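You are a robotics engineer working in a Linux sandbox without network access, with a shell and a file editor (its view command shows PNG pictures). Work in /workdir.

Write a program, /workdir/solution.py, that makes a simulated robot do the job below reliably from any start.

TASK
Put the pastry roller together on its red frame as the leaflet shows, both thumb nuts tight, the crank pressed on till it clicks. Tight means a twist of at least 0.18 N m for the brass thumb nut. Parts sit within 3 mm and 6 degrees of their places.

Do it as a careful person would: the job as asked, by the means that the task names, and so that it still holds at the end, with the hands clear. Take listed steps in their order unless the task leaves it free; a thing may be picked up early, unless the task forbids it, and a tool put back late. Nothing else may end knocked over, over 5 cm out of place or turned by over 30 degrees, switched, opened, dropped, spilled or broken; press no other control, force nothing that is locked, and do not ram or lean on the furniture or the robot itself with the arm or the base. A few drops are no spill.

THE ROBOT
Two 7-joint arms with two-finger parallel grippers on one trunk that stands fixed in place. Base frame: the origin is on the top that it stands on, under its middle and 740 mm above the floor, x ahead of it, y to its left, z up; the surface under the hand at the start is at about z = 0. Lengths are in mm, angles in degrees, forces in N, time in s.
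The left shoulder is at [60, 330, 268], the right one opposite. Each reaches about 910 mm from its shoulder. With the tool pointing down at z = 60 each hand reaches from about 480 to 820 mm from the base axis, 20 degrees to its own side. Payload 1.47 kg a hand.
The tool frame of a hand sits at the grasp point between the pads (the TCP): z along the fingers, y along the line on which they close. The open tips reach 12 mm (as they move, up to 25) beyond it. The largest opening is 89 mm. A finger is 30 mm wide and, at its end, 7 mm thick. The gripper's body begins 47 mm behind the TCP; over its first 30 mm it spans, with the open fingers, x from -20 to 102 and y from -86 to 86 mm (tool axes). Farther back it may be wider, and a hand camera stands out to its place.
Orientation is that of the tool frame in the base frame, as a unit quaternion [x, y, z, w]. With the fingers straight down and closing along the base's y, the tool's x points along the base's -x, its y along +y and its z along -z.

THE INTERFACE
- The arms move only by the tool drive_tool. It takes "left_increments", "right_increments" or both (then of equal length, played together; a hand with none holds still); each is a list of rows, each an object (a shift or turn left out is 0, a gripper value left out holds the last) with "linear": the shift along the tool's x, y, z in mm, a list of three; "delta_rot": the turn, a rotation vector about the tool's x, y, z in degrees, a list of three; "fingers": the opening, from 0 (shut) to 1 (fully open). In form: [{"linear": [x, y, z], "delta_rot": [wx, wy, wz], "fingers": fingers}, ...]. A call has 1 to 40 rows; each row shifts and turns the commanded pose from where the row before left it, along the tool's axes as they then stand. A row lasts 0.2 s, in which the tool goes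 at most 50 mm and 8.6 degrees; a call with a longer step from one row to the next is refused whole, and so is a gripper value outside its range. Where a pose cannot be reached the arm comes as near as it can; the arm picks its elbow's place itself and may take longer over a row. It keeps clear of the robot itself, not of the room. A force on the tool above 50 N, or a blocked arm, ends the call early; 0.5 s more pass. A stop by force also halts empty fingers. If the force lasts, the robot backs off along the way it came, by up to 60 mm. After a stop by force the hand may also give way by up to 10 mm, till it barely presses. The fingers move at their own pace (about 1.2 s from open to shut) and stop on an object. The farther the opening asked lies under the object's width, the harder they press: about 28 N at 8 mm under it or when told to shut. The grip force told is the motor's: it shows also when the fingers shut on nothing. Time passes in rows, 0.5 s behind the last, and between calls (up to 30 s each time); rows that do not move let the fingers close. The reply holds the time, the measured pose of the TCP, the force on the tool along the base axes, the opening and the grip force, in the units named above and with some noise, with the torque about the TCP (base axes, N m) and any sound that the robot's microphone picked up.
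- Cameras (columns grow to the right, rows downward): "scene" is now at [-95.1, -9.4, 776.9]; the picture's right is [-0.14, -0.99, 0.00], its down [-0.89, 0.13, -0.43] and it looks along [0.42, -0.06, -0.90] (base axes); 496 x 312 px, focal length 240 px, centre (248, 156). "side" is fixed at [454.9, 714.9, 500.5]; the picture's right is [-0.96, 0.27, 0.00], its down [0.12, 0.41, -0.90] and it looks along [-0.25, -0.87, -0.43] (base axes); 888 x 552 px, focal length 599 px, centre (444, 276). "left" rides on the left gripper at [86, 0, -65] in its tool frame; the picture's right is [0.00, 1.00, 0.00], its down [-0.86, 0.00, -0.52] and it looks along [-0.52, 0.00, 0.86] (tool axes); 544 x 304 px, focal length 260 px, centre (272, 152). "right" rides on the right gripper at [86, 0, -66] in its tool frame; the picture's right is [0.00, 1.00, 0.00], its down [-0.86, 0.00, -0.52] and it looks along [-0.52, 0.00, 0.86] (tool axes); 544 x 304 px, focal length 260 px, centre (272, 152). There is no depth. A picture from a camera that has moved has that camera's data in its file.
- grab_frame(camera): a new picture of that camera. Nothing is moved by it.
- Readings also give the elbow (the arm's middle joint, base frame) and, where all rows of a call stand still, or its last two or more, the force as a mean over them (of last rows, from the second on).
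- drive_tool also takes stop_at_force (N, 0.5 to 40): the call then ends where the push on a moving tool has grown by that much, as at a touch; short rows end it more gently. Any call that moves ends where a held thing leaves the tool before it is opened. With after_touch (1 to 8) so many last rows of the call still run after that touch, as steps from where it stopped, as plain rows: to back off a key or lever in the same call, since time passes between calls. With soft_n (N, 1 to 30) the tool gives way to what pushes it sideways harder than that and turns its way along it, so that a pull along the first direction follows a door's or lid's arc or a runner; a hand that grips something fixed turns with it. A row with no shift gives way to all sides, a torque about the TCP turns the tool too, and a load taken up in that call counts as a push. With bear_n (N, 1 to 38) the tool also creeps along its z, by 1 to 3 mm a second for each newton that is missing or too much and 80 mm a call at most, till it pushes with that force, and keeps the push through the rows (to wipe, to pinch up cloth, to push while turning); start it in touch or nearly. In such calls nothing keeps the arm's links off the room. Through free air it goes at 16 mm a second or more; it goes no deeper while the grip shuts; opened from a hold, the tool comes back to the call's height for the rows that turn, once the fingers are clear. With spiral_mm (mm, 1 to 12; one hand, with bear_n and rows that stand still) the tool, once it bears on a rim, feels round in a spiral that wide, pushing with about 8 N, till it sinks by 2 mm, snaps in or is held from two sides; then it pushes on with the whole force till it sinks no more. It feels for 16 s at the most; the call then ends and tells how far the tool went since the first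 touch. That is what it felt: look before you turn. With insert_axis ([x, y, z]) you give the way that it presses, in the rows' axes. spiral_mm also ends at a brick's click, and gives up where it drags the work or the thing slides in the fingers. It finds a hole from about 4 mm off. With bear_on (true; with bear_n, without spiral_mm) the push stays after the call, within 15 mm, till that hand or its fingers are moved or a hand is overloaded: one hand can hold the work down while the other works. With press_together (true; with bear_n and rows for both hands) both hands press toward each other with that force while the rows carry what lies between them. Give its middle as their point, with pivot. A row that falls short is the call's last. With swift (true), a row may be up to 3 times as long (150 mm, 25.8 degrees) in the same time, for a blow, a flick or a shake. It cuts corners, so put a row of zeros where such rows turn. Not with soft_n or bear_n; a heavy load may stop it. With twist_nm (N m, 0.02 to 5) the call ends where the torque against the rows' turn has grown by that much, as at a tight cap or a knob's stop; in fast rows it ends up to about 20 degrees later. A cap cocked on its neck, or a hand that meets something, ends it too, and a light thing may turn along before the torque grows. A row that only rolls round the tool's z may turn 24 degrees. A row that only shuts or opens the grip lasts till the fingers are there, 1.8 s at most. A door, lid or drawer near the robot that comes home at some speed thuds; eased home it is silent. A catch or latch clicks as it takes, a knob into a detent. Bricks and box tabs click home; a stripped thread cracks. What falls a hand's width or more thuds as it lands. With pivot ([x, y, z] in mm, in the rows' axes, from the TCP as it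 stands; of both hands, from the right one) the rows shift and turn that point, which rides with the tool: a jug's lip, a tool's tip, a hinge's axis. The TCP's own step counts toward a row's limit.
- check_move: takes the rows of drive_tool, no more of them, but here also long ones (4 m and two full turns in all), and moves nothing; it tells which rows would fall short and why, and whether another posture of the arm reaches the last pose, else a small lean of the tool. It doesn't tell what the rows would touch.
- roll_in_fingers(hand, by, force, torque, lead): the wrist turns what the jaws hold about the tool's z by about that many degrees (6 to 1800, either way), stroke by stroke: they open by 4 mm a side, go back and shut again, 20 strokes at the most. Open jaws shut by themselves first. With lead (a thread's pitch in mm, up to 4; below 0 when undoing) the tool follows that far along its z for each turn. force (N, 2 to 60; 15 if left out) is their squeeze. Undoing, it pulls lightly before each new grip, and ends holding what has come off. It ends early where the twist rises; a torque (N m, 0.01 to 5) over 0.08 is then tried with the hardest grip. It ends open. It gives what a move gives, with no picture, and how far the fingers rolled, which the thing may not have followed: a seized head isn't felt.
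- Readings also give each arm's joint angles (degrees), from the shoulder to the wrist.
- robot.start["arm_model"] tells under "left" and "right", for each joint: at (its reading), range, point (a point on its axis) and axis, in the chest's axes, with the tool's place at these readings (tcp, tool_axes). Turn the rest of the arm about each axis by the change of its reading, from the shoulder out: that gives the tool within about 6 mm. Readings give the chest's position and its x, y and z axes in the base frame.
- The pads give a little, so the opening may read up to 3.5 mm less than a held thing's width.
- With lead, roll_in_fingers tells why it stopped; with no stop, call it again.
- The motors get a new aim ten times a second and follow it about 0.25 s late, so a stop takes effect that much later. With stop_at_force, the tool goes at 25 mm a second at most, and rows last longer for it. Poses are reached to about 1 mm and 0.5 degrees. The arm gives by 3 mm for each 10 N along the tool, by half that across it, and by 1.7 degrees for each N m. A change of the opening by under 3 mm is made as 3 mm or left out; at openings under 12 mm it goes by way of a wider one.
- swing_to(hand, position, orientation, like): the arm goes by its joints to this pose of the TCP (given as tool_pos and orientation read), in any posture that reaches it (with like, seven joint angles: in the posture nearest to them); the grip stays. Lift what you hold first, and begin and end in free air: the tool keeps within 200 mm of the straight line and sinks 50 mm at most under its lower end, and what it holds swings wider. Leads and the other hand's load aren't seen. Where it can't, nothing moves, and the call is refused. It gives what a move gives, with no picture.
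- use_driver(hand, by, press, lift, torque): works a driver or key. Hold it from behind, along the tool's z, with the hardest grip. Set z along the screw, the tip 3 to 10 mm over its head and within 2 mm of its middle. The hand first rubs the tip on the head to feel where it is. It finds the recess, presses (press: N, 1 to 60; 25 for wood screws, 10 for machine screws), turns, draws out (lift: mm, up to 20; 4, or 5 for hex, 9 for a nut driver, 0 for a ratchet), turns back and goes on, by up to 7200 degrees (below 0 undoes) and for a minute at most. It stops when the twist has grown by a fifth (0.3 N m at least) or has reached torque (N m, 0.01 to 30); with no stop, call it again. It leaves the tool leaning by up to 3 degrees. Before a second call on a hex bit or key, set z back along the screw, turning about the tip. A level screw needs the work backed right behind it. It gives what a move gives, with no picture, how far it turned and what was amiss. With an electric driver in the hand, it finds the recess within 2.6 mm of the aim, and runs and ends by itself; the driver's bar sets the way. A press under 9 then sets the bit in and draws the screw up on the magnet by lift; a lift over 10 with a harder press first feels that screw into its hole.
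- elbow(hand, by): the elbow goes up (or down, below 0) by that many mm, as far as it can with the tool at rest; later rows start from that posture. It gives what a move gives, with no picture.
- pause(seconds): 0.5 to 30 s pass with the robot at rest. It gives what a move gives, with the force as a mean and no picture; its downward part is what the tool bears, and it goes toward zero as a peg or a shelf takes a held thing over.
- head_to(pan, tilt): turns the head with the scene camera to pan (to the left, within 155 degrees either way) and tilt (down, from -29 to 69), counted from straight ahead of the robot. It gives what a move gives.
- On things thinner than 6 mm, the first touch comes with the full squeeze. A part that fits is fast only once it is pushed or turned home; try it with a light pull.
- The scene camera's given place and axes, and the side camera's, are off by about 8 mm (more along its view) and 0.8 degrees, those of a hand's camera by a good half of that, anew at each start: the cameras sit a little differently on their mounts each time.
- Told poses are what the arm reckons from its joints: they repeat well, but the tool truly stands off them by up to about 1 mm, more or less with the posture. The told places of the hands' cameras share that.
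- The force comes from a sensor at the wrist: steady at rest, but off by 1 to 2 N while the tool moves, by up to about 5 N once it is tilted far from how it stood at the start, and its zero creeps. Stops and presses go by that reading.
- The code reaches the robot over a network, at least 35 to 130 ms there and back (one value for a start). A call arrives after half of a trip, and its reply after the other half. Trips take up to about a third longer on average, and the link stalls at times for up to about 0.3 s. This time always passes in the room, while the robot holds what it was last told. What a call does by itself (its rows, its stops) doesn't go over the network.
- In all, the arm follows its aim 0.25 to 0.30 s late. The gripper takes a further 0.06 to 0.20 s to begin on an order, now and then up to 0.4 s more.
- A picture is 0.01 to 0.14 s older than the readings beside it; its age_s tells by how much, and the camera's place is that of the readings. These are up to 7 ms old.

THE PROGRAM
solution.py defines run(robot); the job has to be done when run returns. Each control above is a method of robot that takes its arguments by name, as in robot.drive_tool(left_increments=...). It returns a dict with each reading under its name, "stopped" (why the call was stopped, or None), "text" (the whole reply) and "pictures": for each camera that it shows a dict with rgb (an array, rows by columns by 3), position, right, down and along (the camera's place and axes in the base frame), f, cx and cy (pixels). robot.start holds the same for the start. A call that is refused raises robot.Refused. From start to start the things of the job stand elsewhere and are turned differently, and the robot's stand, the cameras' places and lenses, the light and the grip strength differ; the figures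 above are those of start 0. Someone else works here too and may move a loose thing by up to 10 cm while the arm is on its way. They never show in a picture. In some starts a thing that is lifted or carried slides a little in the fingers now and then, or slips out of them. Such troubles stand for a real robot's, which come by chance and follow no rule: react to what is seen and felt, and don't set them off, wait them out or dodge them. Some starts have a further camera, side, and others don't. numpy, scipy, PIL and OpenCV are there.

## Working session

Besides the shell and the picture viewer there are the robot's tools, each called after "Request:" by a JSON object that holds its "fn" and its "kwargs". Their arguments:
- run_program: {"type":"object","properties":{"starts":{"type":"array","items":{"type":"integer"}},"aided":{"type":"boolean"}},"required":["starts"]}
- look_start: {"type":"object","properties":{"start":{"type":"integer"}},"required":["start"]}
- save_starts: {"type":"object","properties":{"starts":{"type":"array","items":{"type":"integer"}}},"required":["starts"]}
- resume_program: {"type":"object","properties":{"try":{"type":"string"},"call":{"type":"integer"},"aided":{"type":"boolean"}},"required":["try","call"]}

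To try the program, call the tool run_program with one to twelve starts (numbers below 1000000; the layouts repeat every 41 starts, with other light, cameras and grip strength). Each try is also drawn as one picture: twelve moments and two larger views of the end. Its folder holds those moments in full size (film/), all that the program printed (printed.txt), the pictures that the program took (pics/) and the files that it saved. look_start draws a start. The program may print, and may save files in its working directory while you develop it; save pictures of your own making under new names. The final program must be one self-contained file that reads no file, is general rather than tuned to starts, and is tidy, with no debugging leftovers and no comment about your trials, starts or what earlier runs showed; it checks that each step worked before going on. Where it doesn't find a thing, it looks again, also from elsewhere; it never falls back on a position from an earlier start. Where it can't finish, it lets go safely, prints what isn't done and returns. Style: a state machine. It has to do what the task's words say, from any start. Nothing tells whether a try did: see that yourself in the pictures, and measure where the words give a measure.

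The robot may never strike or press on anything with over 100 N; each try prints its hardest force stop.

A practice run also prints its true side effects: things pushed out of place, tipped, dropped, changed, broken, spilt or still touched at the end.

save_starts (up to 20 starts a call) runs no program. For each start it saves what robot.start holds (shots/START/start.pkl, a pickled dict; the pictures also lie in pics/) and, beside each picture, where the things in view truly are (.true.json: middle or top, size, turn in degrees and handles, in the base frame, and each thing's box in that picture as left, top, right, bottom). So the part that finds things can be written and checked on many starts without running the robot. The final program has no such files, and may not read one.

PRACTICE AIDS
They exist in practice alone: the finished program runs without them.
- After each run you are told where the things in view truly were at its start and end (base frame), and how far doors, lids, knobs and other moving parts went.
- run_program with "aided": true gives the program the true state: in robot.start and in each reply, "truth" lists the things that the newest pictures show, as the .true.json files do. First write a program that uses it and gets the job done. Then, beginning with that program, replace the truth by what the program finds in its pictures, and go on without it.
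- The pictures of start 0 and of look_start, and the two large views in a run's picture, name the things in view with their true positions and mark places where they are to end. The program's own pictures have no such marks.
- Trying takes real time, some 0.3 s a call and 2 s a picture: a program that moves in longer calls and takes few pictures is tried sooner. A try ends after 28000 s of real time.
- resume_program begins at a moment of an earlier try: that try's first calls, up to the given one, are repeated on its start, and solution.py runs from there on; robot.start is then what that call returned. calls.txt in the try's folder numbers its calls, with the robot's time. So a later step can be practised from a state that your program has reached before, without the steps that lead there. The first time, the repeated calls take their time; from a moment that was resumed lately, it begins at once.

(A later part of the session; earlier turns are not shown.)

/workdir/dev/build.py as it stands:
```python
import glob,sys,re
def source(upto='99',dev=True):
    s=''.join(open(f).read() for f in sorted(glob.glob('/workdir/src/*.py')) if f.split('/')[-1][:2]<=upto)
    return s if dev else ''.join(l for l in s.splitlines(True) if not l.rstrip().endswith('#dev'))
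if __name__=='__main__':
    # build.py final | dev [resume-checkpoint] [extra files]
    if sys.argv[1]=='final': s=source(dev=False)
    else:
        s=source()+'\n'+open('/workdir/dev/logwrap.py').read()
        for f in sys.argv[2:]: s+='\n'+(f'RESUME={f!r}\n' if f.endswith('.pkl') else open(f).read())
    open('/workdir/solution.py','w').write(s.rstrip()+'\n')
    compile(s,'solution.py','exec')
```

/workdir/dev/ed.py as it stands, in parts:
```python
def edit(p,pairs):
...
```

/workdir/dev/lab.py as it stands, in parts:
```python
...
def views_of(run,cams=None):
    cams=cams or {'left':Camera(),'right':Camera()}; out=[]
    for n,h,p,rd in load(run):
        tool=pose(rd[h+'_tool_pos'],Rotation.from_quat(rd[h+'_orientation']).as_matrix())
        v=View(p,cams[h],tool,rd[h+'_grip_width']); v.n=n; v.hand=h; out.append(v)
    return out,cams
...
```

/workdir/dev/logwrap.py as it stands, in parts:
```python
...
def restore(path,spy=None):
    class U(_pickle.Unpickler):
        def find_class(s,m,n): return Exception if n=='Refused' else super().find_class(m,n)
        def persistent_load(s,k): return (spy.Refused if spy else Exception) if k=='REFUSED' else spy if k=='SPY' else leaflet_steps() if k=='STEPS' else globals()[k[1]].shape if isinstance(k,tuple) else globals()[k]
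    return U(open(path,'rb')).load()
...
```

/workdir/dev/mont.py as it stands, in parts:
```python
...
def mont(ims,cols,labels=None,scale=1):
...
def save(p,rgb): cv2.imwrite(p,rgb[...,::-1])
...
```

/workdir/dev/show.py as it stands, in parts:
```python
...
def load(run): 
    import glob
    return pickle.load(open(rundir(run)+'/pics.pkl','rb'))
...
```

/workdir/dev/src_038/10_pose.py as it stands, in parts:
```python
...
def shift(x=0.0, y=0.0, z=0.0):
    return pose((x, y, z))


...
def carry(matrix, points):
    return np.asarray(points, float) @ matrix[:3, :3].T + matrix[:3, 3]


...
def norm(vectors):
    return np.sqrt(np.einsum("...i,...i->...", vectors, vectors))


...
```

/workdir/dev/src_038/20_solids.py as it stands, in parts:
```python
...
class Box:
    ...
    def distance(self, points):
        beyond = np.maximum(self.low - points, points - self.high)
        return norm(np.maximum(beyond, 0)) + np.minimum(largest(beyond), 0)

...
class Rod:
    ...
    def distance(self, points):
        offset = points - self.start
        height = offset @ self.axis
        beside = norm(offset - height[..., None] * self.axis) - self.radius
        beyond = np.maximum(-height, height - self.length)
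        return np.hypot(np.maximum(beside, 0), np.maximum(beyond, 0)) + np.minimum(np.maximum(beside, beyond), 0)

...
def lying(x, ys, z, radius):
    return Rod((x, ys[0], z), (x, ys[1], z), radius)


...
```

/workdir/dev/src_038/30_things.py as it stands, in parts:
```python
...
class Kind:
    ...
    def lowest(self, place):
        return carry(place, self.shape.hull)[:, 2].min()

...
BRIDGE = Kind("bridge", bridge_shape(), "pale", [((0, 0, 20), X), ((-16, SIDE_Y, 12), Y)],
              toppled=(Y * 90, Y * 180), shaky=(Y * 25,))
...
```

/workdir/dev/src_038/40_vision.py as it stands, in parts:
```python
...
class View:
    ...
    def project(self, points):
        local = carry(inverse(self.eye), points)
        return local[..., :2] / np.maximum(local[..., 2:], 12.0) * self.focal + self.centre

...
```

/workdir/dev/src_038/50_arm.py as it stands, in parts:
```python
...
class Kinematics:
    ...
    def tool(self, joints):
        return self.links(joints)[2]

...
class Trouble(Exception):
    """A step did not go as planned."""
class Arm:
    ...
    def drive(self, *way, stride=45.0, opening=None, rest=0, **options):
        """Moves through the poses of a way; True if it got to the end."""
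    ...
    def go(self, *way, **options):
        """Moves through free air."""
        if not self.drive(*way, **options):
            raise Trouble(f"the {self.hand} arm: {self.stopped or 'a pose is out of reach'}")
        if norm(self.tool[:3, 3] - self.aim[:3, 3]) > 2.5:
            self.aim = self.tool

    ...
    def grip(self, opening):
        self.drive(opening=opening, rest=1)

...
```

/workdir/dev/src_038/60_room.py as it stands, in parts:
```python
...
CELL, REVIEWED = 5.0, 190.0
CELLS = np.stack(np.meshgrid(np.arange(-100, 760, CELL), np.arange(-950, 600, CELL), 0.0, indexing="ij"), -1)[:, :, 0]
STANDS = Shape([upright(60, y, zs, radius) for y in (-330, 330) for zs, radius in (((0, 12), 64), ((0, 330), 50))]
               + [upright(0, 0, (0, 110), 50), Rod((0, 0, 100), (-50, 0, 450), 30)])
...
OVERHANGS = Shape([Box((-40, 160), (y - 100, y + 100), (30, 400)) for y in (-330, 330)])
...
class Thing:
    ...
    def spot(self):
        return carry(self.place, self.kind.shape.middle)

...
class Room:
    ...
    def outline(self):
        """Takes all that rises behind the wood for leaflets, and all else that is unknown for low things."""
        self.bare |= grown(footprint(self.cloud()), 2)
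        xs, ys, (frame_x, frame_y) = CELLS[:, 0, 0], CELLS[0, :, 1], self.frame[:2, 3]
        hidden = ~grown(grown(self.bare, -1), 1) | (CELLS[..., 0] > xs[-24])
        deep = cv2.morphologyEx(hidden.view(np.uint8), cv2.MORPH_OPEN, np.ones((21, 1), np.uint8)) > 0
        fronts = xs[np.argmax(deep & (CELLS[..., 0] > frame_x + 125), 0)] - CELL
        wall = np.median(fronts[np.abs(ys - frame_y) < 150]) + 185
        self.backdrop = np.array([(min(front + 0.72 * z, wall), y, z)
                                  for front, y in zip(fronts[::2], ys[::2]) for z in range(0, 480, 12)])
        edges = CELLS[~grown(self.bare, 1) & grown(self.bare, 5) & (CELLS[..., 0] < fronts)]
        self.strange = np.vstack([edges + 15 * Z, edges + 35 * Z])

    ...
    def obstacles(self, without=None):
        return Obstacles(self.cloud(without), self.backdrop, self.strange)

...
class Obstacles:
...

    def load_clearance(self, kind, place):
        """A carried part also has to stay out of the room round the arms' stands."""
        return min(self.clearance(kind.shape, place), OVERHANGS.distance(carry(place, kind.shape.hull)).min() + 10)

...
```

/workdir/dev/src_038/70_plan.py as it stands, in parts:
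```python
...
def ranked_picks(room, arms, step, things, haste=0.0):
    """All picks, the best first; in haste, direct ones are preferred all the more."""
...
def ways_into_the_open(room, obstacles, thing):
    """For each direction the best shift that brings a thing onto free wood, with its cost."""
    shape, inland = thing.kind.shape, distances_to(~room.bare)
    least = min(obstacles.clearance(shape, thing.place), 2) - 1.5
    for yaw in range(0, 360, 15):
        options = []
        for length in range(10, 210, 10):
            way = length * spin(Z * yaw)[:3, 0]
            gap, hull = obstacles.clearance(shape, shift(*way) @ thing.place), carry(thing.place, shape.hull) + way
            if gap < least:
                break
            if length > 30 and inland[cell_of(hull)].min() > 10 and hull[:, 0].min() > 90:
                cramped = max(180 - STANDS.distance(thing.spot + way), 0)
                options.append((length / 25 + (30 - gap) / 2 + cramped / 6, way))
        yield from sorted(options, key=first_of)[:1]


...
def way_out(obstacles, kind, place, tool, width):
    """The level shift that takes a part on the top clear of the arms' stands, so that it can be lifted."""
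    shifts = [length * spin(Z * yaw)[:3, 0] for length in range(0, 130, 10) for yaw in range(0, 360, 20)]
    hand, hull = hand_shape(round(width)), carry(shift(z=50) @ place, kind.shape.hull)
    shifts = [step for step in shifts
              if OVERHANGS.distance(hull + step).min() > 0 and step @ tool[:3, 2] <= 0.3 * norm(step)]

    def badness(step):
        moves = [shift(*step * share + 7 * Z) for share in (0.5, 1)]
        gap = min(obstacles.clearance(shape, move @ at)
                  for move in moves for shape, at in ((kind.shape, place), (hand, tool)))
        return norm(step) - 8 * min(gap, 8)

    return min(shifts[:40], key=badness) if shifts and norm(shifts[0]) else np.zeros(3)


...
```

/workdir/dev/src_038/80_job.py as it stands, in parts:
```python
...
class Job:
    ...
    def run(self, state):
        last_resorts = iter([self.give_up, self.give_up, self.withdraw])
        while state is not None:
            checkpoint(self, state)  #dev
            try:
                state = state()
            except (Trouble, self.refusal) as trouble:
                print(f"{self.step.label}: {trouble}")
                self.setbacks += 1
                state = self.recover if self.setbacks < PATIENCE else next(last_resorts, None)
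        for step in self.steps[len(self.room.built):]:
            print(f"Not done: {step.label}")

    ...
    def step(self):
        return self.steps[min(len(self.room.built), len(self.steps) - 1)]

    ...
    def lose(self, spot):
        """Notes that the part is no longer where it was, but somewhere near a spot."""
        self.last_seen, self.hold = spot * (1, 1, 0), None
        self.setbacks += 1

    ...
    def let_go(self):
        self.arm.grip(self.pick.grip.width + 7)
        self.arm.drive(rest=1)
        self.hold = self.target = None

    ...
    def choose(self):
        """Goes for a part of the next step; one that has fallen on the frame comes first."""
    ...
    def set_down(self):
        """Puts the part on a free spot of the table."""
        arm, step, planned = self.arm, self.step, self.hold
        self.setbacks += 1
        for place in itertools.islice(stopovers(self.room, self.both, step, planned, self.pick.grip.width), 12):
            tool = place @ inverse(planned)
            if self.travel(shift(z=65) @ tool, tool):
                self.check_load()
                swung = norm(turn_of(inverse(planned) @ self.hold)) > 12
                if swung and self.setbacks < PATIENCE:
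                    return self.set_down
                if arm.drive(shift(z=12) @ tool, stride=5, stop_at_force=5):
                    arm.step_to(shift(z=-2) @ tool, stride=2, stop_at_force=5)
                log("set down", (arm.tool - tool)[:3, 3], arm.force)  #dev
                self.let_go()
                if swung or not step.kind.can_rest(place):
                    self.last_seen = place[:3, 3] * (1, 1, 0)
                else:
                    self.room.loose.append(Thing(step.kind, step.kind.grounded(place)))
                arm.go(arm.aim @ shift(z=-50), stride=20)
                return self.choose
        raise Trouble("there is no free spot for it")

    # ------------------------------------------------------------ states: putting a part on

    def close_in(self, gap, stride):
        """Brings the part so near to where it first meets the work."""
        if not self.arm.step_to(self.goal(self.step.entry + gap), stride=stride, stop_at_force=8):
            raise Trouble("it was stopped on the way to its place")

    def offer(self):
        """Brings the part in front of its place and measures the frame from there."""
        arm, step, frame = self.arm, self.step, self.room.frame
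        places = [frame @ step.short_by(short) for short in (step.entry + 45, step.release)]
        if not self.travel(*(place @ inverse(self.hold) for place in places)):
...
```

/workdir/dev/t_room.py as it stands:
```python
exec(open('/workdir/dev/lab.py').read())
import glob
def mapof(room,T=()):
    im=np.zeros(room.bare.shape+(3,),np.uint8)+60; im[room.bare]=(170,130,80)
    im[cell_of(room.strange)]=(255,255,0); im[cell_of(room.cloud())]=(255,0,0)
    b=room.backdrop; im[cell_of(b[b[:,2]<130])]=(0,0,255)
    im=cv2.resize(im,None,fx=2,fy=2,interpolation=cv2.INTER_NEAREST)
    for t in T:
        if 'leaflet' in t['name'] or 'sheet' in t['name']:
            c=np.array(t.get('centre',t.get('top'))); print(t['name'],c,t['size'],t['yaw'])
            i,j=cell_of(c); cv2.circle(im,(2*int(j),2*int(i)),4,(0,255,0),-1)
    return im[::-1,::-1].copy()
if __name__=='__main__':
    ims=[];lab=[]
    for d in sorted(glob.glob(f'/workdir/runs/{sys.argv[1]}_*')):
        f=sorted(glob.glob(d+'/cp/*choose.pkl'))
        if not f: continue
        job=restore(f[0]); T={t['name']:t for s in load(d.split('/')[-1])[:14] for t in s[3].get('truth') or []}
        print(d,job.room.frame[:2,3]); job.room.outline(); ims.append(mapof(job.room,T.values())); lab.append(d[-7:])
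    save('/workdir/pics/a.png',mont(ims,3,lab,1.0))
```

View /workdir/pics/b.png

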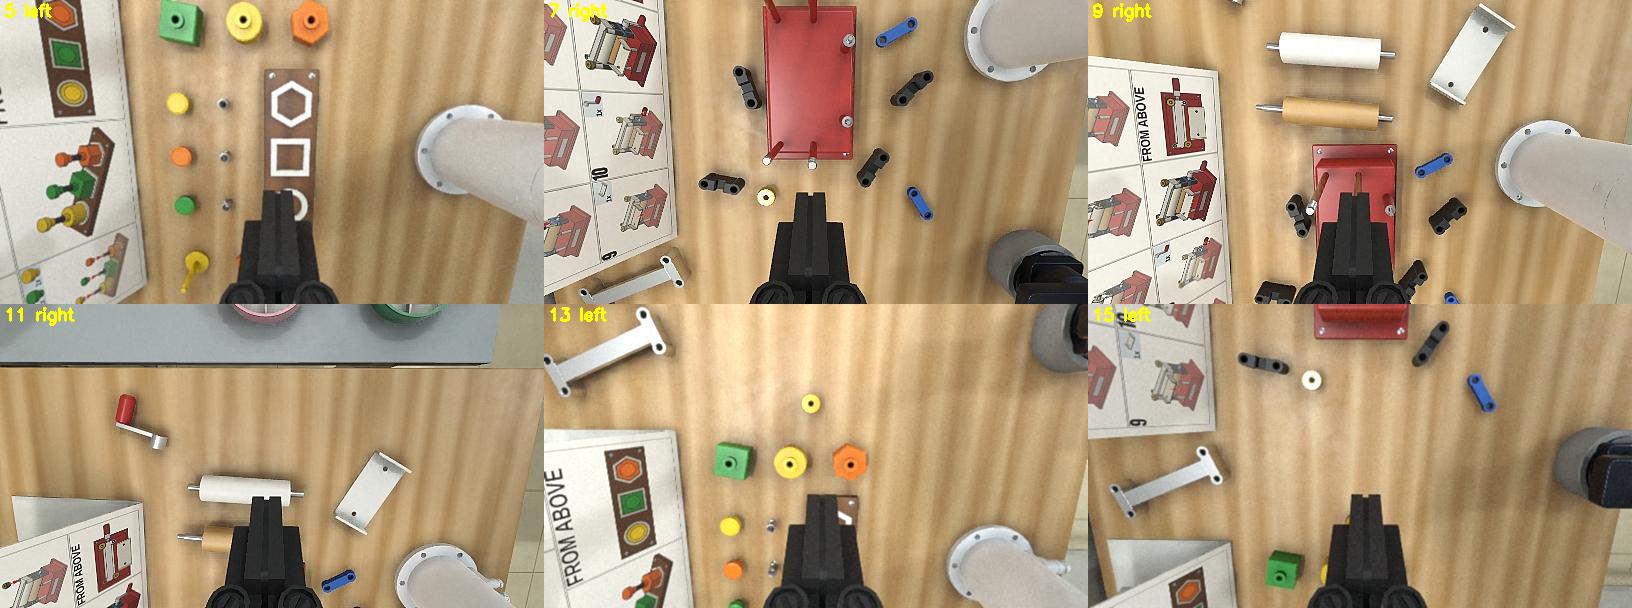

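View /workdir/pics/a.png

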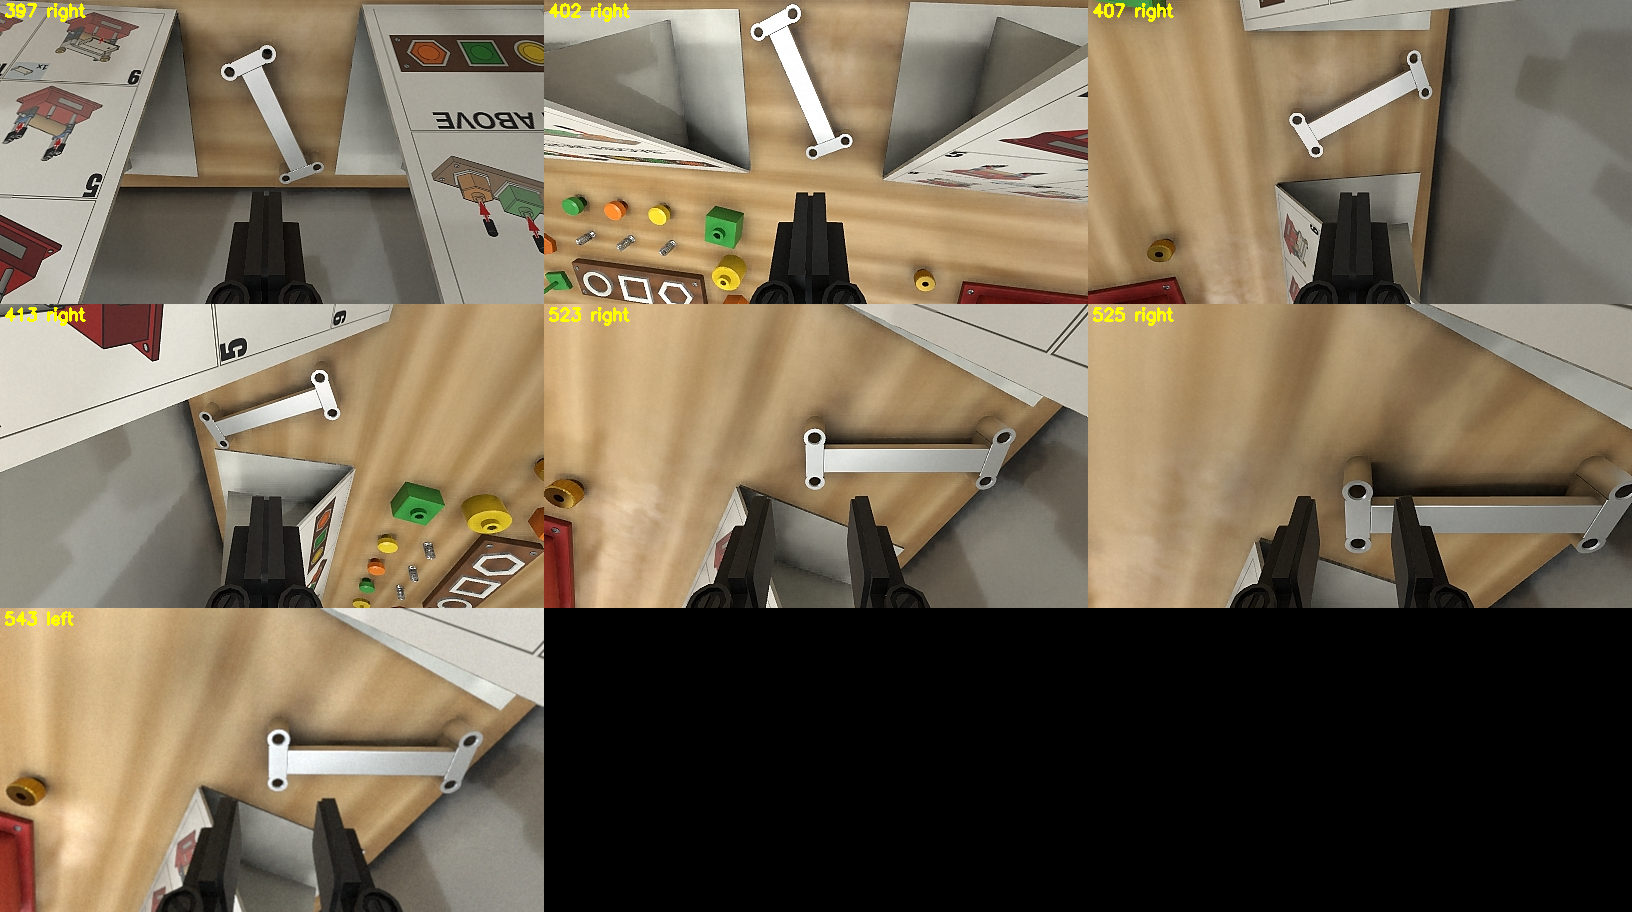

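View /workdir/runs/038_start109/film.png

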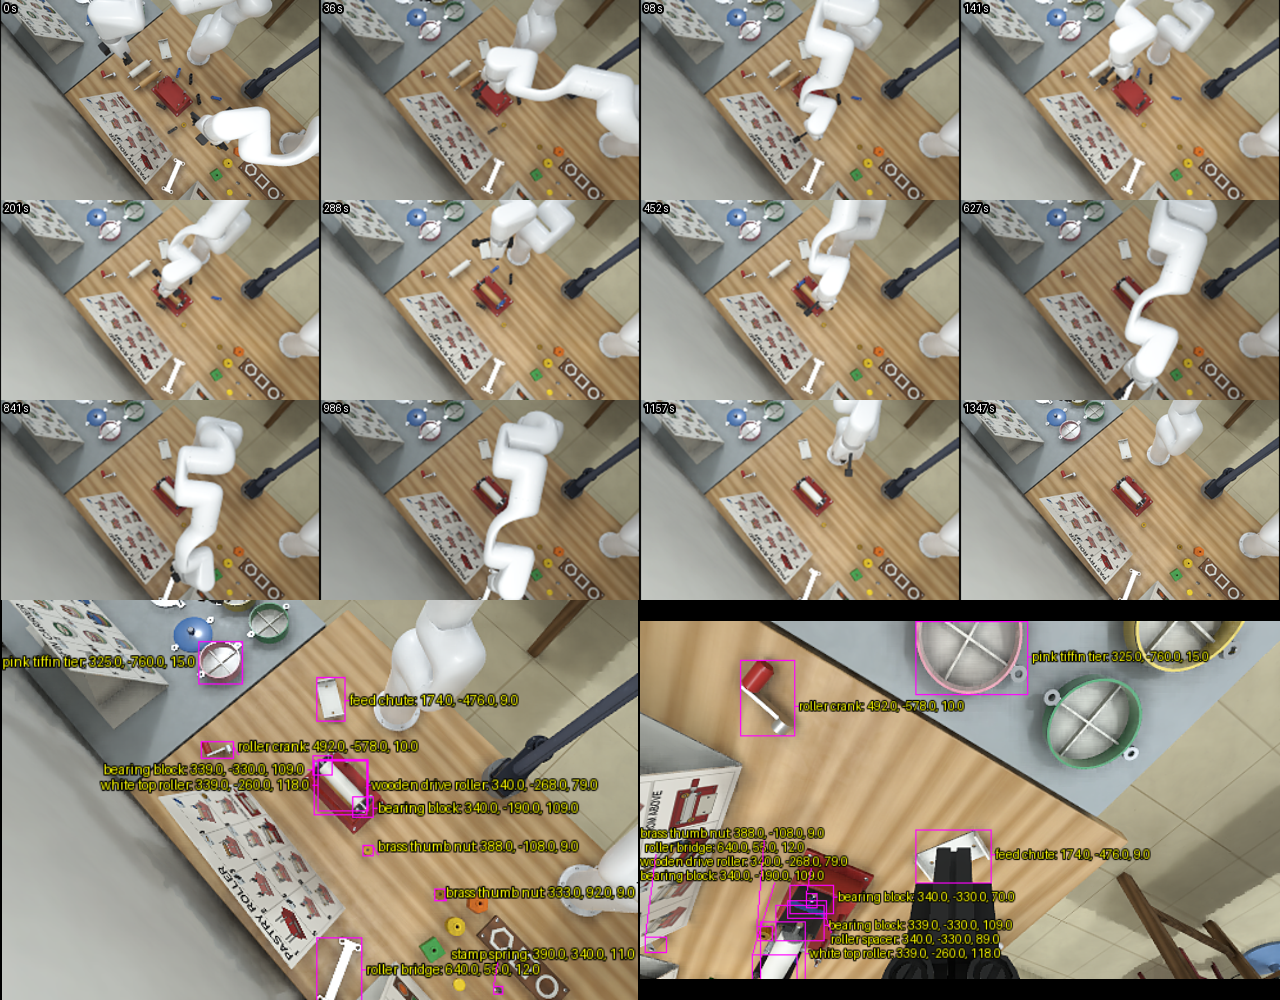

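```bash
cd /workdir; ls -d runs/*start27 runs/*start68 runs/*start36 runs/*start77 runs/*start109; for r in $(ls -d runs/*start27 runs/*start68 runs/*start36); do echo $r; grep -h "try bridge\|set down\|bridge:" $r/out.txt | head -8; tail -1 $r/out.txt; done; cat > dev/t_b.py <<'E'
exec(open('/workdir/dev/t_room.py').read().split("if __name__")[0])
class S: n=0
SPY=S()
ims=[]
for f in ['038_start109/cp/0387_choose.pkl','038_start77/cp/0353_choose.pkl']:
    job=restore('/workdir/runs/'+f); room=job.room
    T={t['name']+str(np.round(t.get('centre',t.get('top'))[1])):t for s in load(f.split('/')[0])[:14] for t in s[3].get('truth') or []}
    ims.append(mapof(room,T.values()))
    things=room.lying(BRIDGE)
    for p in itertools.islice(ranked_picks(room,job.both,job.step,things),8): print(p.direct,p.arm.hand,round(p.cost,1),p.tool[:3,3],p.tool[:3,2],p.opening,p.grip.flaw)
save('/workdir/pics/a.png',mont(ims,2,['109','77'],1.0))
E
python3 dev/t_b.py
```

```text
runs/016_start27
runs/032_start36
runs/032_start68
runs/034_start68
runs/038_start109
runs/038_start77
runs/016_start27
real 51 cpu 1
runs/032_start36
  [257] set down [-0.52  0.56  0.2 ] [-0.3  0.1  0.2]
  [311] set down [-0.1   0.19 -0.28] [0.3 0.5 0.4]
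  [366] set down [-0.38  0.14 -2.51] [-0.6  0.4 -0.6]
  [434] try bridge True left 0.31 [499.28 173.31  12.  ] [-0.  0. -1.] 39.2 
bridge: it slipped out of the fingers
  [467] try bridge False left 38.65 [ 390.93 -174.26   27.75] [ 0.  0. -1.] 33.5 
  [489] set down [ 0.74 -0.82 -0.14] [ 0.2 -0.3  1.4]
  [492] try bridge False right 26.85 [ 260.   -350.     27.75] [-0.71  0.41 -0.57] 33.5 
clock 1939.0 real 2811 cpu 484
runs/032_start68
  [242] set down [0.87 0.   0.17] [0.  0.  3.8]
clock 1069.2 real 1583 cpu 201
runs/034_start68
  [317] set down [-0.1  0.7  0. ] [0.5 0.8 1.2]
clock 546.2 real 640 cpu 11
pastry roller leaflet [ 613. -255.  133.] [420.0, 193.0, 265.0] -93.0
pastry roller leaflet [ 549. -121.  133.] [420.0, 193.0, 265.0] -90.0
False left 13.0 [567.54 187.11  35.38] [ 0.23 -0.12 -0.97] 39.2 0.5301162395422182
False right 14.2 [567.54 187.11  35.38] [ 0.23 -0.12 -0.97] 39.2 0.5301162395422182
False right 15.2 [564.15 188.92  33.79] [ 0.44 -0.24 -0.87] 39.2 1.0994082595076635
False left 16.1 [564.15 188.92  33.79] [ 0.44 -0.24 -0.87] 39.2 1.0994082595076635
False right 18.6 [562.53 189.79  32.54] [ 0.54 -0.29 -0.79] 30.2 1.6043077234815044
False right 18.6 [562.53 189.79  32.54] [ 0.54 -0.29 -0.79] 30.2 1.6043077234815044
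False left 19.1 [496.24 193.46  28.  ] [ 0. -0. -1.] 33.49640743037104 8.094723106582709
False left 22.7 [494.48 190.17  29.53] [ 0.12  0.23 -0.97] 33.49640743037104 11.576456228315052
```

View /workdir/pics/a.png

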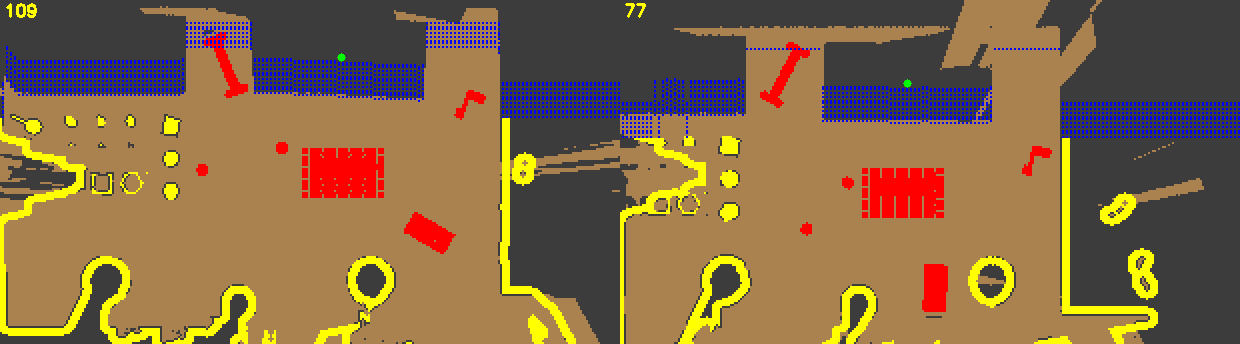

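```bash
cd /workdir; cat dev/t_plan.py; cat dev/show.py; cat src/30_things.py; ls shots | head -50
```

```text
exec(open('/workdir/dev/lab.py').read())
NAMES={'bearing block':BLOCK,'roller spacer':SPACER,'wooden drive roller':DRIVE_ROLLER,'white top roller':TOP_ROLLER,'roller bridge':BRIDGE,'brass thumb nut':NUT,'feed chute':CHUTE,'roller crank':CRANK}
def true_place(t):
    k=NAMES[t['name']]; yaw=t['yaw']+{BLOCK:90,SPACER:90,DRIVE_ROLLER:0,TOP_ROLLER:0,BRIDGE:90,NUT:0,CHUTE:90,CRANK:0}[k]
    P=flat(0,0,0,yaw)@k.rests[0]; P[:2,3]+=(np.array(t['centre'])-carry(P,k.shape.middle))[:2]
    return k,P
class FakeRobot:
    def __init__(s,n): s.start=dict(start(n)); s.start.setdefault('stopped',None); s.start.setdefault('text','')
def fake(s):
    r=FakeRobot(s); arms=[Arm(r,'left'),Arm(r,'right')]
    room=Room(); T=things(s)
    lf=[t for t in T if t['name']=='pastry roller leaflet']
    if lf: fx,fy=lf[0]['centre'][0]-279,lf[0]['centre'][1]; fx=290 if fx<315 else 340
    else: fx,fy={3:(340,-360),5:(290,-130),29:(340,-290)}[s]
    w=[t for t in T if t['name']=='wooden drive roller'][0]
    ly=fy; fy=w['centre'][1]+147
    FR=pickle.load(open('/workdir/dev/frames.pkl','rb'))
    if s in FR: fx,fy=FR[s][:2]
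    else: fy=round((fy-40)/50)*50+40
    room.frame=flat(fx,fy,0,0)
    room.loose=[Thing(*true_place(t)) for t in T if t['name'] in NAMES]
    x,y=CELLS[...,0],CELLS[...,1]
    room.bare=(y>fy-390)&(x<fx+375)&~((abs(y-ly)<215)&(x>fx+180))&~((y>fy+420)&(x>fx+170))&(STANDS.distance(CELLS)>3)
    room.outline()
    return room,arms,w['centre'][1]-fy
if __name__=='__main__':
  for s in eval(sys.argv[1]):
    room,arms,dy=fake(s); t0=time.time(); line=''
    for step in leaflet_steps():
        ths=[t for t in room.loose if t.kind is step.kind]
        if not ths: line+=' ?'; continue
        p=next(ranked_picks(room,arms[::-1],step,ths),None)
        if p is None: line+=f' {step.kind.name[:2]}XXXX{ths[0].spot[:2].round()}'; p=Pick(arms[0],ths[0],0,0,0,0)
        elif p.direct: line+=f' {step.kind.name[:2]}{p.arm.hand[0].upper()}{p.cost:.0f}'*int(p.cost>6 or p.arm.hand=='left')
        else:
            room.loose.remove(p.thing)
            so=next(stopovers(room,sorted(arms,key=lambda a:a is not p.arm),step,inverse(p.grip.tool),p.grip.width),None)
            ok=so is not None and any(q.cost<DETOUR for q in direct_picks(room,arms,step,Thing(step.kind,so)))
            room.loose.append(p.thing)
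            line+=f' {step.kind.name[:2]}~{p.arm.hand[0].upper()}{p.cost-DETOUR:.0f}/{np.degrees(np.arccos(-p.tool[2,2])):.0f}w{p.grip.width:.0f}'+('' if ok else 'NOSTOP' if so is None else 'UNHANDY')
        room.loose.remove(p.thing); room.built.append((step.kind,room.frame@step.place))
    print(s,room.frame[:2,3],'%.0f %.0fs'%(dy,time.time()-t0),line,flush=True)
import sys,pickle; sys.path.insert(0,'/workdir/dev')
from mont import *
def load(run): 
    import glob
    return pickle.load(open(rundir(run)+'/pics.pkl','rb'))
def rundir(run):
    import glob,os
    return f'/workdir/runs/{run}' if os.path.isdir(f'/workdir/runs/{run}') else glob.glob(f'/workdir/runs/{run}*')[0]
def crop(im,x0,y0,w,h,s,g=1.0):
    c=im[y0:y0+h,x0:x0+w]
    c=(255*(c/255.)**g).astype(np.uint8)
    return cv2.resize(c,None,fx=s,fy=s,interpolation=cv2.INTER_CUBIC)

# ---------------------------------------------------------------- the things of the job
#
# A part's own axes are the frame's when it is in place: the rollers lie along y, the crank is
# on the side of -y, the chute on the side of -x and z is up.

SIDE_Y, POST_X, POST_RADIUS = 70.0, 20.0, 4.0
DECK_Z, SHORT_POST_Z, STUD_Z = 55.0, 146.0, 162.0
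PEG_X, PEG_Y, PEG_SHOULDER_Z, PEG_Z = -56.0, 40.0, 92.5, 99.0
BLOCK_HEIGHT, SPACER_HEIGHT, BRIDGE_HEIGHT, NUT_HEIGHT = 30.0, 9.0, 24.0, 18.0
NOTCH_Z, SHAFT_RADIUS, ROLLER_RADIUS = 20.3, 4.5, 18.0
STUB_ROOT_Y, STUB_END_Y, CRANK_THROW = -90.0, -100.0, 52.0


def pin(x, y, low, high, radius):
    return [upright(x, y, (low, high - 1.2), radius), upright(x, y, (high - 2.2, high), radius - 1.2)]


def post_height(x, y):
    return STUD_Z if x * y < 0 else SHORT_POST_Z


def link(y, height):
    """The two bosses that slide over a pair of posts, and their holes."""
    return ([upright(x, y, (0, height), 7.9) for x in (-POST_X, POST_X)],
            [Bore((x, y, height), Z, 4.4) for x in (-POST_X, POST_X)])


def frame_shapes():
    body = [Box((-74.8, 44.8), (-99.8, 99.8), (0.3, 7), 0.5), Box((-65.5, 33.3), (-81.5, 81.5), (4, DECK_Z - 1), 2)]
    pins = []
    for side in (-1, 1):
        for x in (-POST_X, POST_X):
            pins += pin(x, side * SIDE_Y, DECK_Z - 3, post_height(x, side), POST_RADIUS - 0.1)
        pins += [upright(PEG_X, side * PEG_Y, (DECK_Z - 3, PEG_SHOULDER_Z), 5.9)]
        pins += pin(PEG_X, side * PEG_Y, PEG_SHOULDER_Z - 3, PEG_Z, 3)
    return Shape(body), Shape(pins)


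def block_shape():
    bosses, holes = link(0, BLOCK_HEIGHT)
    web = [Box((-20, 20), (-7, 7), (0, NOTCH_Z))]
    web += [Box(xs, (-7, 7), (0, BLOCK_HEIGHT)) for xs in ((-20, -5.5), (5.5, 20))]
    return Shape(bosses + web, holes)


def spacer_shape():
    bosses, holes = link(0, SPACER_HEIGHT)
    return Shape(bosses + [Box((-20, 20), (-7, 7), (0, SPACER_HEIGHT))], holes)


def bridge_shape():
    solids, holes = [Box((-10.6, 10.6), (-SIDE_Y, SIDE_Y), (16, BRIDGE_HEIGHT - 0.2))], []
    for y in (-SIDE_Y, SIDE_Y):
        bosses, bores = link(y, BRIDGE_HEIGHT)
        solids += bosses + [Box((-20, 20), (y - 7, y + 7), (0, BRIDGE_HEIGHT))]
        holes += bores
    return Shape(solids, holes)


def roller_shape(driven):
    solids = [lying(0, (-60.2, 60.2), 0, ROLLER_RADIUS),
              lying(0, (STUB_ROOT_Y if driven else -81, 81), 0, SHAFT_RADIUS)]
    return Shape(solids + [lying(0, (STUB_END_Y, STUB_ROOT_Y + 1), 0, 3)] * driven)


def chute_shape():
    walls = [Box((-27, 27), ys, (0, 18)) for ys in ((-56, -52.5), (52.5, 56))]
    return Shape([Box((-27, 27), (-56, 56), (0, 4))] + walls, [Bore((0, y, 4), Z, 3.5) for y in (-PEG_Y, PEG_Y)])


def nut_shape():
    return Shape([upright(0, 0, (0, 7), 8), upright(0, 0, (6.3, NUT_HEIGHT - 0.7), 12.8)],
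                 [Bore((0, 0, NUT_HEIGHT), Z, 4)])


def crank_shape():
    return Shape([lying(0, (-18, 0), 0, 9.8), Box((0, 58), (-18, -12), (-5.5, 5.5)),
                  lying(CRANK_THROW, (-52, -18), 0, 9.8), lying(CRANK_THROW, (-56, -51), 0, 7)],
                 [Bore((0, 0, 0), Y, 3.6)])


def tip_reach(opening):
    """How far the finger tips stand beyond the TCP."""
    return math.sqrt(59.0 ** 2 - (opening / 2 - 7.5) ** 2) - 34.0


def finger_solids(opening):
    gap, tip = opening / 2, tip_reach(opening)
    steps = ((7.5, 0, 17), (11.5, 17, 38), (17, 38, 50), (30, 50, 58), (58 - 0.37 * gap, 58, 110))
    return [Box((-15, 15), sorted((side * gap, side * (gap + thickness))), (tip - back, tip - front))
            for side in (-1, 1) for thickness, front, back in steps]


@functools.cache
def hand_shape(opening):
    """The gripper with its camera, and the room that they sweep as they back off."""
    return Shape(finger_solids(opening) + [
        Box((-21, 21), (-50, 50), (-77, -47)), Box((-38, 38), (-53, 53), (-160, -77)),
        Box((-62, -35), (-19, 19), (-200, -77)), Box((68, 104), (-17, 17), (-200, -48)),
        Box((30, 80), (-9, 9), (-200, -70)), upright(0, 0, (-290, -160), 46)])


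REVERSED = spin(Z * 180)


class Kind:
    """A kind of thing.

    It is told by its marks: a colour for all of it, or colours with the pieces that have them.  Its
    rests are the ways it lies steadily on a top, the right way up first; its stances also include
    the shaky ones.  Its twins are the turns after which it looks the same.  A pinch is a point in
    it and the line on which the jaws close.
    """

    def __init__(self, name, shape, marks, pinches=(), toppled=(), shaky=(), twins=(REVERSED,), inner=0.2):
        self.name, self.shape, self.pinches = name, shape, pinches
        self.marks = [(marks, shape)] if isinstance(marks, str) else marks
        self.size = np.ptp(shape.hull, axis=0).max()
        self.inner, self.cloud = inner, shape.cloud(4.0 if pinches else 6.0)
        self.rests = [self.grounded(spin(vector)) for vector in (0 * Z, *toppled)]
        self.stances = self.rests + [self.grounded(spin(vector)) for vector in shaky]
        self.twins = [np.eye(4), *twins]

    def skin(self):
        return self.shape.cloud(0.9)

    def gap(self, one, two):
        """How far apart two places are, where twins count as the same."""
        corners = self.shape.corners
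        return min(norm(carry(one, corners) - carry(two @ twin, corners)).max() for twin in self.twins)

    def lowest(self, place):
        return carry(place, self.shape.hull)[:, 2].min()

    def grounded(self, place):
        return shift(z=-self.lowest(place)) @ place

    def can_rest(self, place):
        return any(rest[2, :3] @ (place @ twin)[2, :3] > 0.99 for rest in self.rests for twin in self.twins)


FRAME_BODY, FRAME_PINS = frame_shapes()
WOODEN_MARKS = [("pale", Shape([lying(0, (-90, -61), 0, 3.5), lying(0, (61, 81), 0, 3.5)])),
                ("pale", Shape([lying(0, (STUB_END_Y + 1, -84), 0, 3.5)])),
                ("wood", Shape(roller_shape(True).solids[:1]))]
ROLLED = (spin(Y * 11), spin(Y * -11))
FLIPPED = shift(z=SPACER_HEIGHT) @ spin(X * 180)
HANDLE_UP = turn_of(spin(Y * 14) @ spin(X * -90))
ROUND_BARREL = [((0, y, 0), X) for y in (0, -12, 12)]

FRAME = Kind("frame", Shape(FRAME_BODY.solids + FRAME_PINS.solids), [("red", FRAME_BODY)], twins=())
BLOCK = Kind("bearing block", block_shape(), "dark", [((0, 0, 15), axis) for axis in (X, Y, Z)],
             toppled=(X * 90, X * 180), shaky=(Y * 90,))
SPACER = Kind("spacer", spacer_shape(), "blue", [((0, 0, 4.5), axis) for axis in (X, Y, Z)],
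              toppled=(X * 90,), shaky=(Y * 90,), twins=(REVERSED, FLIPPED, FLIPPED @ REVERSED))
DRIVE_ROLLER = Kind("wooden roller", roller_shape(True), WOODEN_MARKS, ROUND_BARREL, twins=ROLLED)
TOP_ROLLER = Kind("white roller", roller_shape(False), "pale", ROUND_BARREL,
                  twins=[REVERSED, *ROLLED, *(REVERSED @ twin for twin in ROLLED)])
BRIDGE = Kind("bridge", bridge_shape(), "pale", [((0, 0, 20), X), ((-16, SIDE_Y, 12), Y)],
              toppled=(Y * 90, Y * 180), shaky=(Y * 25,))
NUT = Kind("thumb nut", nut_shape(), "gold", [((0, 0, 12), Y), ((0, 0, 8.65), Z)],
           toppled=(Y * 51, Y * 90, Y * 180), twins=[spin(Z * angle) for angle in range(30, 360, 30)], inner=0.5)
CHUTE = Kind("chute", chute_shape(), "pale", [((0, 54.25, 12), Y), ((-16, 54.25, 12), Y), ((0, 0, 2), X)],
             toppled=(Y * 90, X * 90, Y * 180))
CRANK = Kind("crank", crank_shape(), [("red", Shape(crank_shape().solids[2:]))],
             [((26, -15, 0), Y), ((CRANK_THROW, -37, 0), X)], toppled=(X * 180, HANDLE_UP), twins=())
0
1
10
11
12
13
14
15
16
17
18
19
2
20
21
22
23
24
25
26
27
28
29
3
30
31
32
33
34
35
36
37
38
39
4
5
6
7
8
9
```

```bash
cd /workdir; cat > dev/t_edge.py <<'E'
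exec(open('/workdir/dev/lab.py').read())
class S: n=0
SPY=S()
ims=[]
for run,calls in (('038_start109',[397,402,407]),('038_start77',[348,352,358])):
    job=restore(sorted(glob.glob(f'/workdir/runs/{run}/cp/*choose.pkl'))[0]) if (glob:=__import__('glob')) else 0
    vs,_=views_of(run,{h:a.camera for h,a in job.arms.items()})
    for v in vs:
        if v.n in calls:
            xs=np.arange(400,800,1.0); ys=np.arange(-150,350,1.0)
            P=np.stack(np.meshgrid(xs,ys,0.0,indexing='ij'),-1)[:,:,0]
            px=v.project(P).astype(np.float32)
            im=cv2.remap(v.rgb,px[...,0],px[...,1],cv2.INTER_LINEAR)[::-1,::-1].copy()
            for x in range(400,800,50):
                cv2.line(im,(0,799-x),(30,799-x),(255,0,0),1); cv2.putText(im,str(x),(32,803-x),0,0.4,(255,0,0),1)
                cv2.line(im,(240,799-x),(260,799-x),(255,0,0),1)
            ims.append(im)
save('/workdir/pics/a.png',mont(ims,3,[str(k) for k in range(len(ims))],1.0))
E
python3 dev/t_edge.py
```

```text
(no output)
```

View /workdir/pics/a.png

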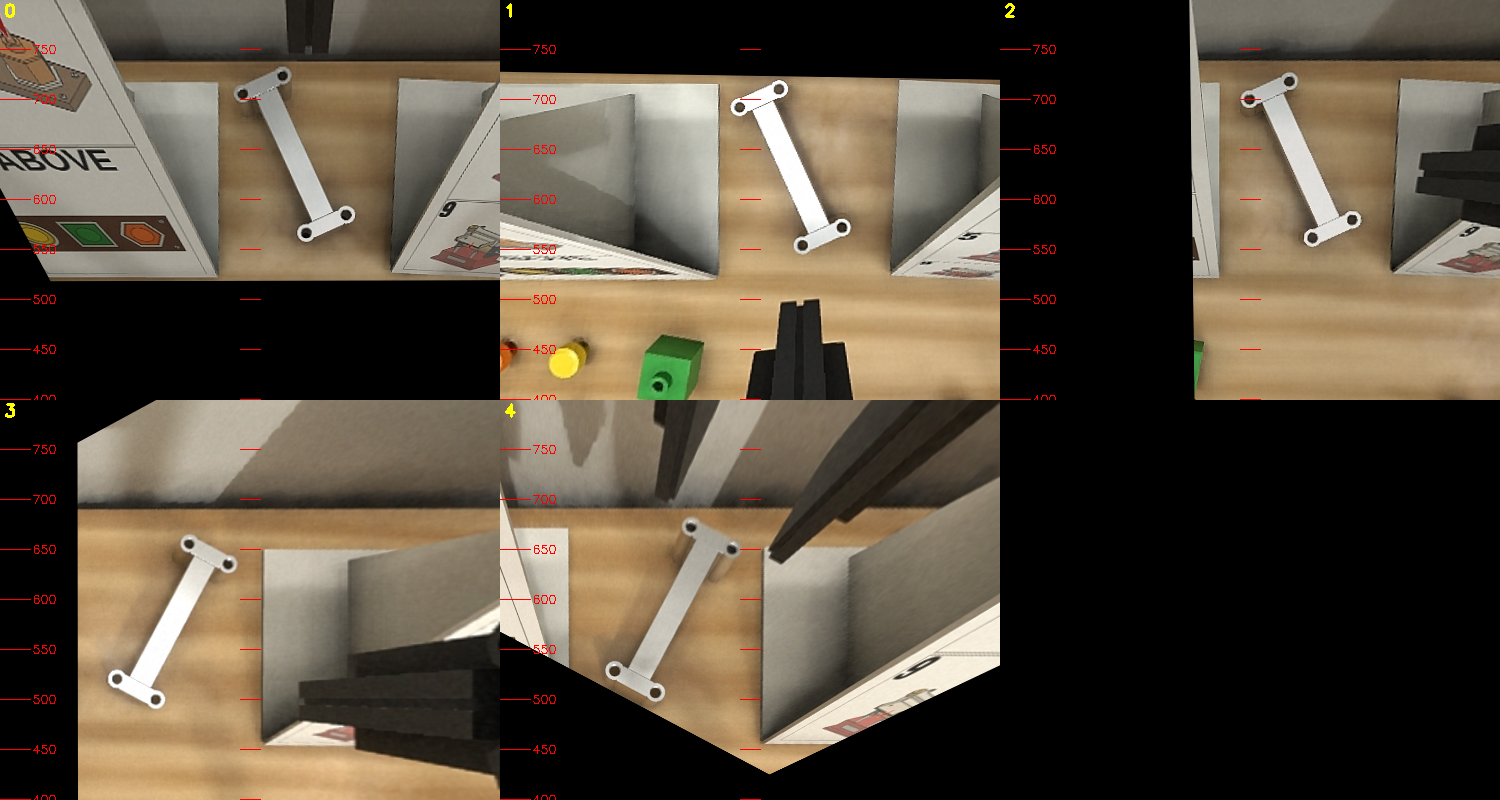

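```bash
cd /workdir; cat dev/ed.py; cat > /tmp/e.py <<'E'
exec(open('/workdir/dev/ed.py').read())
edit('60_room.py',[
("np.arange(-100, 760, CELL)","np.arange(-100, 860, CELL)"),
("< 150]) + 185","< 150]) + 210"),
("""    def load_clearance(self, kind, place):
        \"\"\"A carried part also has to stay out of the room round the arms' stands.\"\"\"
""","""    def lets_rise(self, points):
        \"\"\"Whether points are out of the room round the arms' stands, and off the wall.\"\"\"
        return OVERHANGS.distance(points).min() > 0 and points[:, 0].max() < self.points[:, 0].max() - 25

    def load_clearance(self, kind, place):
        \"\"\"A carried part also has to stay out of the room round the arms' stands.\"\"\"
"""),
])
edit('70_plan.py',[
("""    shifts = [step for step in shifts
              if OVERHANGS.distance(hull + step).min() > 0 and step @ tool[:3, 2] <= 0.3 * norm(step)]
""","""    shifts = [step for step in shifts if obstacles.lets_rise(hull + step) and step @ tool[:3, 2] <= 0.3 * norm(step)]
"""),
("takes a part on the top clear of the arms' stands, so that it can be lifted.","takes a part on the top to where it can be lifted."),
("""                cramped = max(180 - STANDS.distance(thing.spot + way), 0)
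""","""                spot = thing.spot + way
                cramped = max(180 - STANDS.distance(spot), 0) + 2 * max(spot[0] - room.frame[0, 3] - 140, 0)
"""),
])
edit('80_job.py',[
("""                arm.go(arm.aim @ shift(z=-50), stride=20)
                return self.choose
        raise Trouble("there is no free spot for it")
""","""                arm.go(arm.aim @ shift(z=-50), stride=20)
                return self.choose
        return self.let_down

    def let_down(self):
        \"\"\"Lowers the part right where it is till it rests on something, and lets go.\"\"\"
        arm, kind = self.arm, self.step.kind
        place, above = arm.tool @ self.hold, arm.aim
        arm.drive(shift(z=-kind.lowest(place) - 2) @ above, stride=4, stop_at_force=5)
        self.let_go()
        self.lose(carry(place, kind.shape.middle))
        self.failed_picks.append(self.pick)
        arm.go(above, stride=12)
        return self.choose
"""),
("last_resorts = iter([self.give_up, self.give_up, self.withdraw])","last_resorts = iter([self.give_up, self.give_up, self.withdraw])"),
])
E
python3 /tmp/e.py; grep -n "def give_up" -A10 src/80_job.py; ls runs | awk -F_start '{print $2%41, $0}' | sort -n | awk '{a[$1]=a[$1]" "$2} END{for(k in a) print k, a[k]}' | sort -n
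```

```text
def edit(p,pairs):
    p='/workdir/src/'+p; s=open(p).read()
    for a,b in pairs:
        if isinstance(a,tuple):
            i=s.index(a[0]); j=s.index(a[1],i) if a[1] else len(s); s=s[:i]+b+s[j:]
        else:
            assert s.count(a)==1,(a,s.count(a)); s=s.replace(a,b)
    open(p,'w').write(s)
672:    def give_up(self):
673-        """Lets go safely."""
674-        self.back_off()
675-        if self.hold is not None:
676-            self.set_down()
677-        return self.withdraw
678-
679-    def withdraw(self):
680-        """Takes the hands clear of the work."""
681-        if self.room.frame is not None:
682-            self.work_with(None)
0  004_start0 005_start0 006_start0 007_start0 008_start0 010_start0 011_start0 012_start0 013_start0 014_start0 015_start0 017_start0 019_start0 020_start0 021_start0 022_start0 023_start0 024_start0 025_start0
1  002_start1 009_start1 017_start1 019_start1 026_start1 038_start42
2  016_start2 017_start2 018_start2 019_start2 020_start2 026_start2 027_start2
3  009_start3 016_start3 019_start3 026_start3 027_start3
4  009_start4 020_start4 026_start4
5  016_start5 020_start5 026_start5 027_start5
6  026_start6 038_start47
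7  016_start7 026_start7 027_start7
8  026_start8 038_start49
9  028_start9
10  016_start10 038_start51
11  028_start11
12  028_start12
13  016_start13 038_start54
14  028_start14
15  029_start15
16  029_start16 030_start16
17  029_start17
18  016_start18 038_start59
19  029_start19 032_start60
20  029_start20
21  029_start21
22  016_start22 032_start63 033_start63 038_start104
23  029_start23
24  029_start24
25  031_start25
26  031_start26
27  016_start27 032_start68 034_start68 038_start109
28  031_start28
29  031_start29
30  016_start30 038_start71
31  031_start31
32  031_start32
33  031_start33
34  031_start34
35  032_start35
36  032_start36 038_start77
37  032_start37 035_start37 038_start78
38  032_start38 037_start38
39  032_start39 036_start39 038_start80
```

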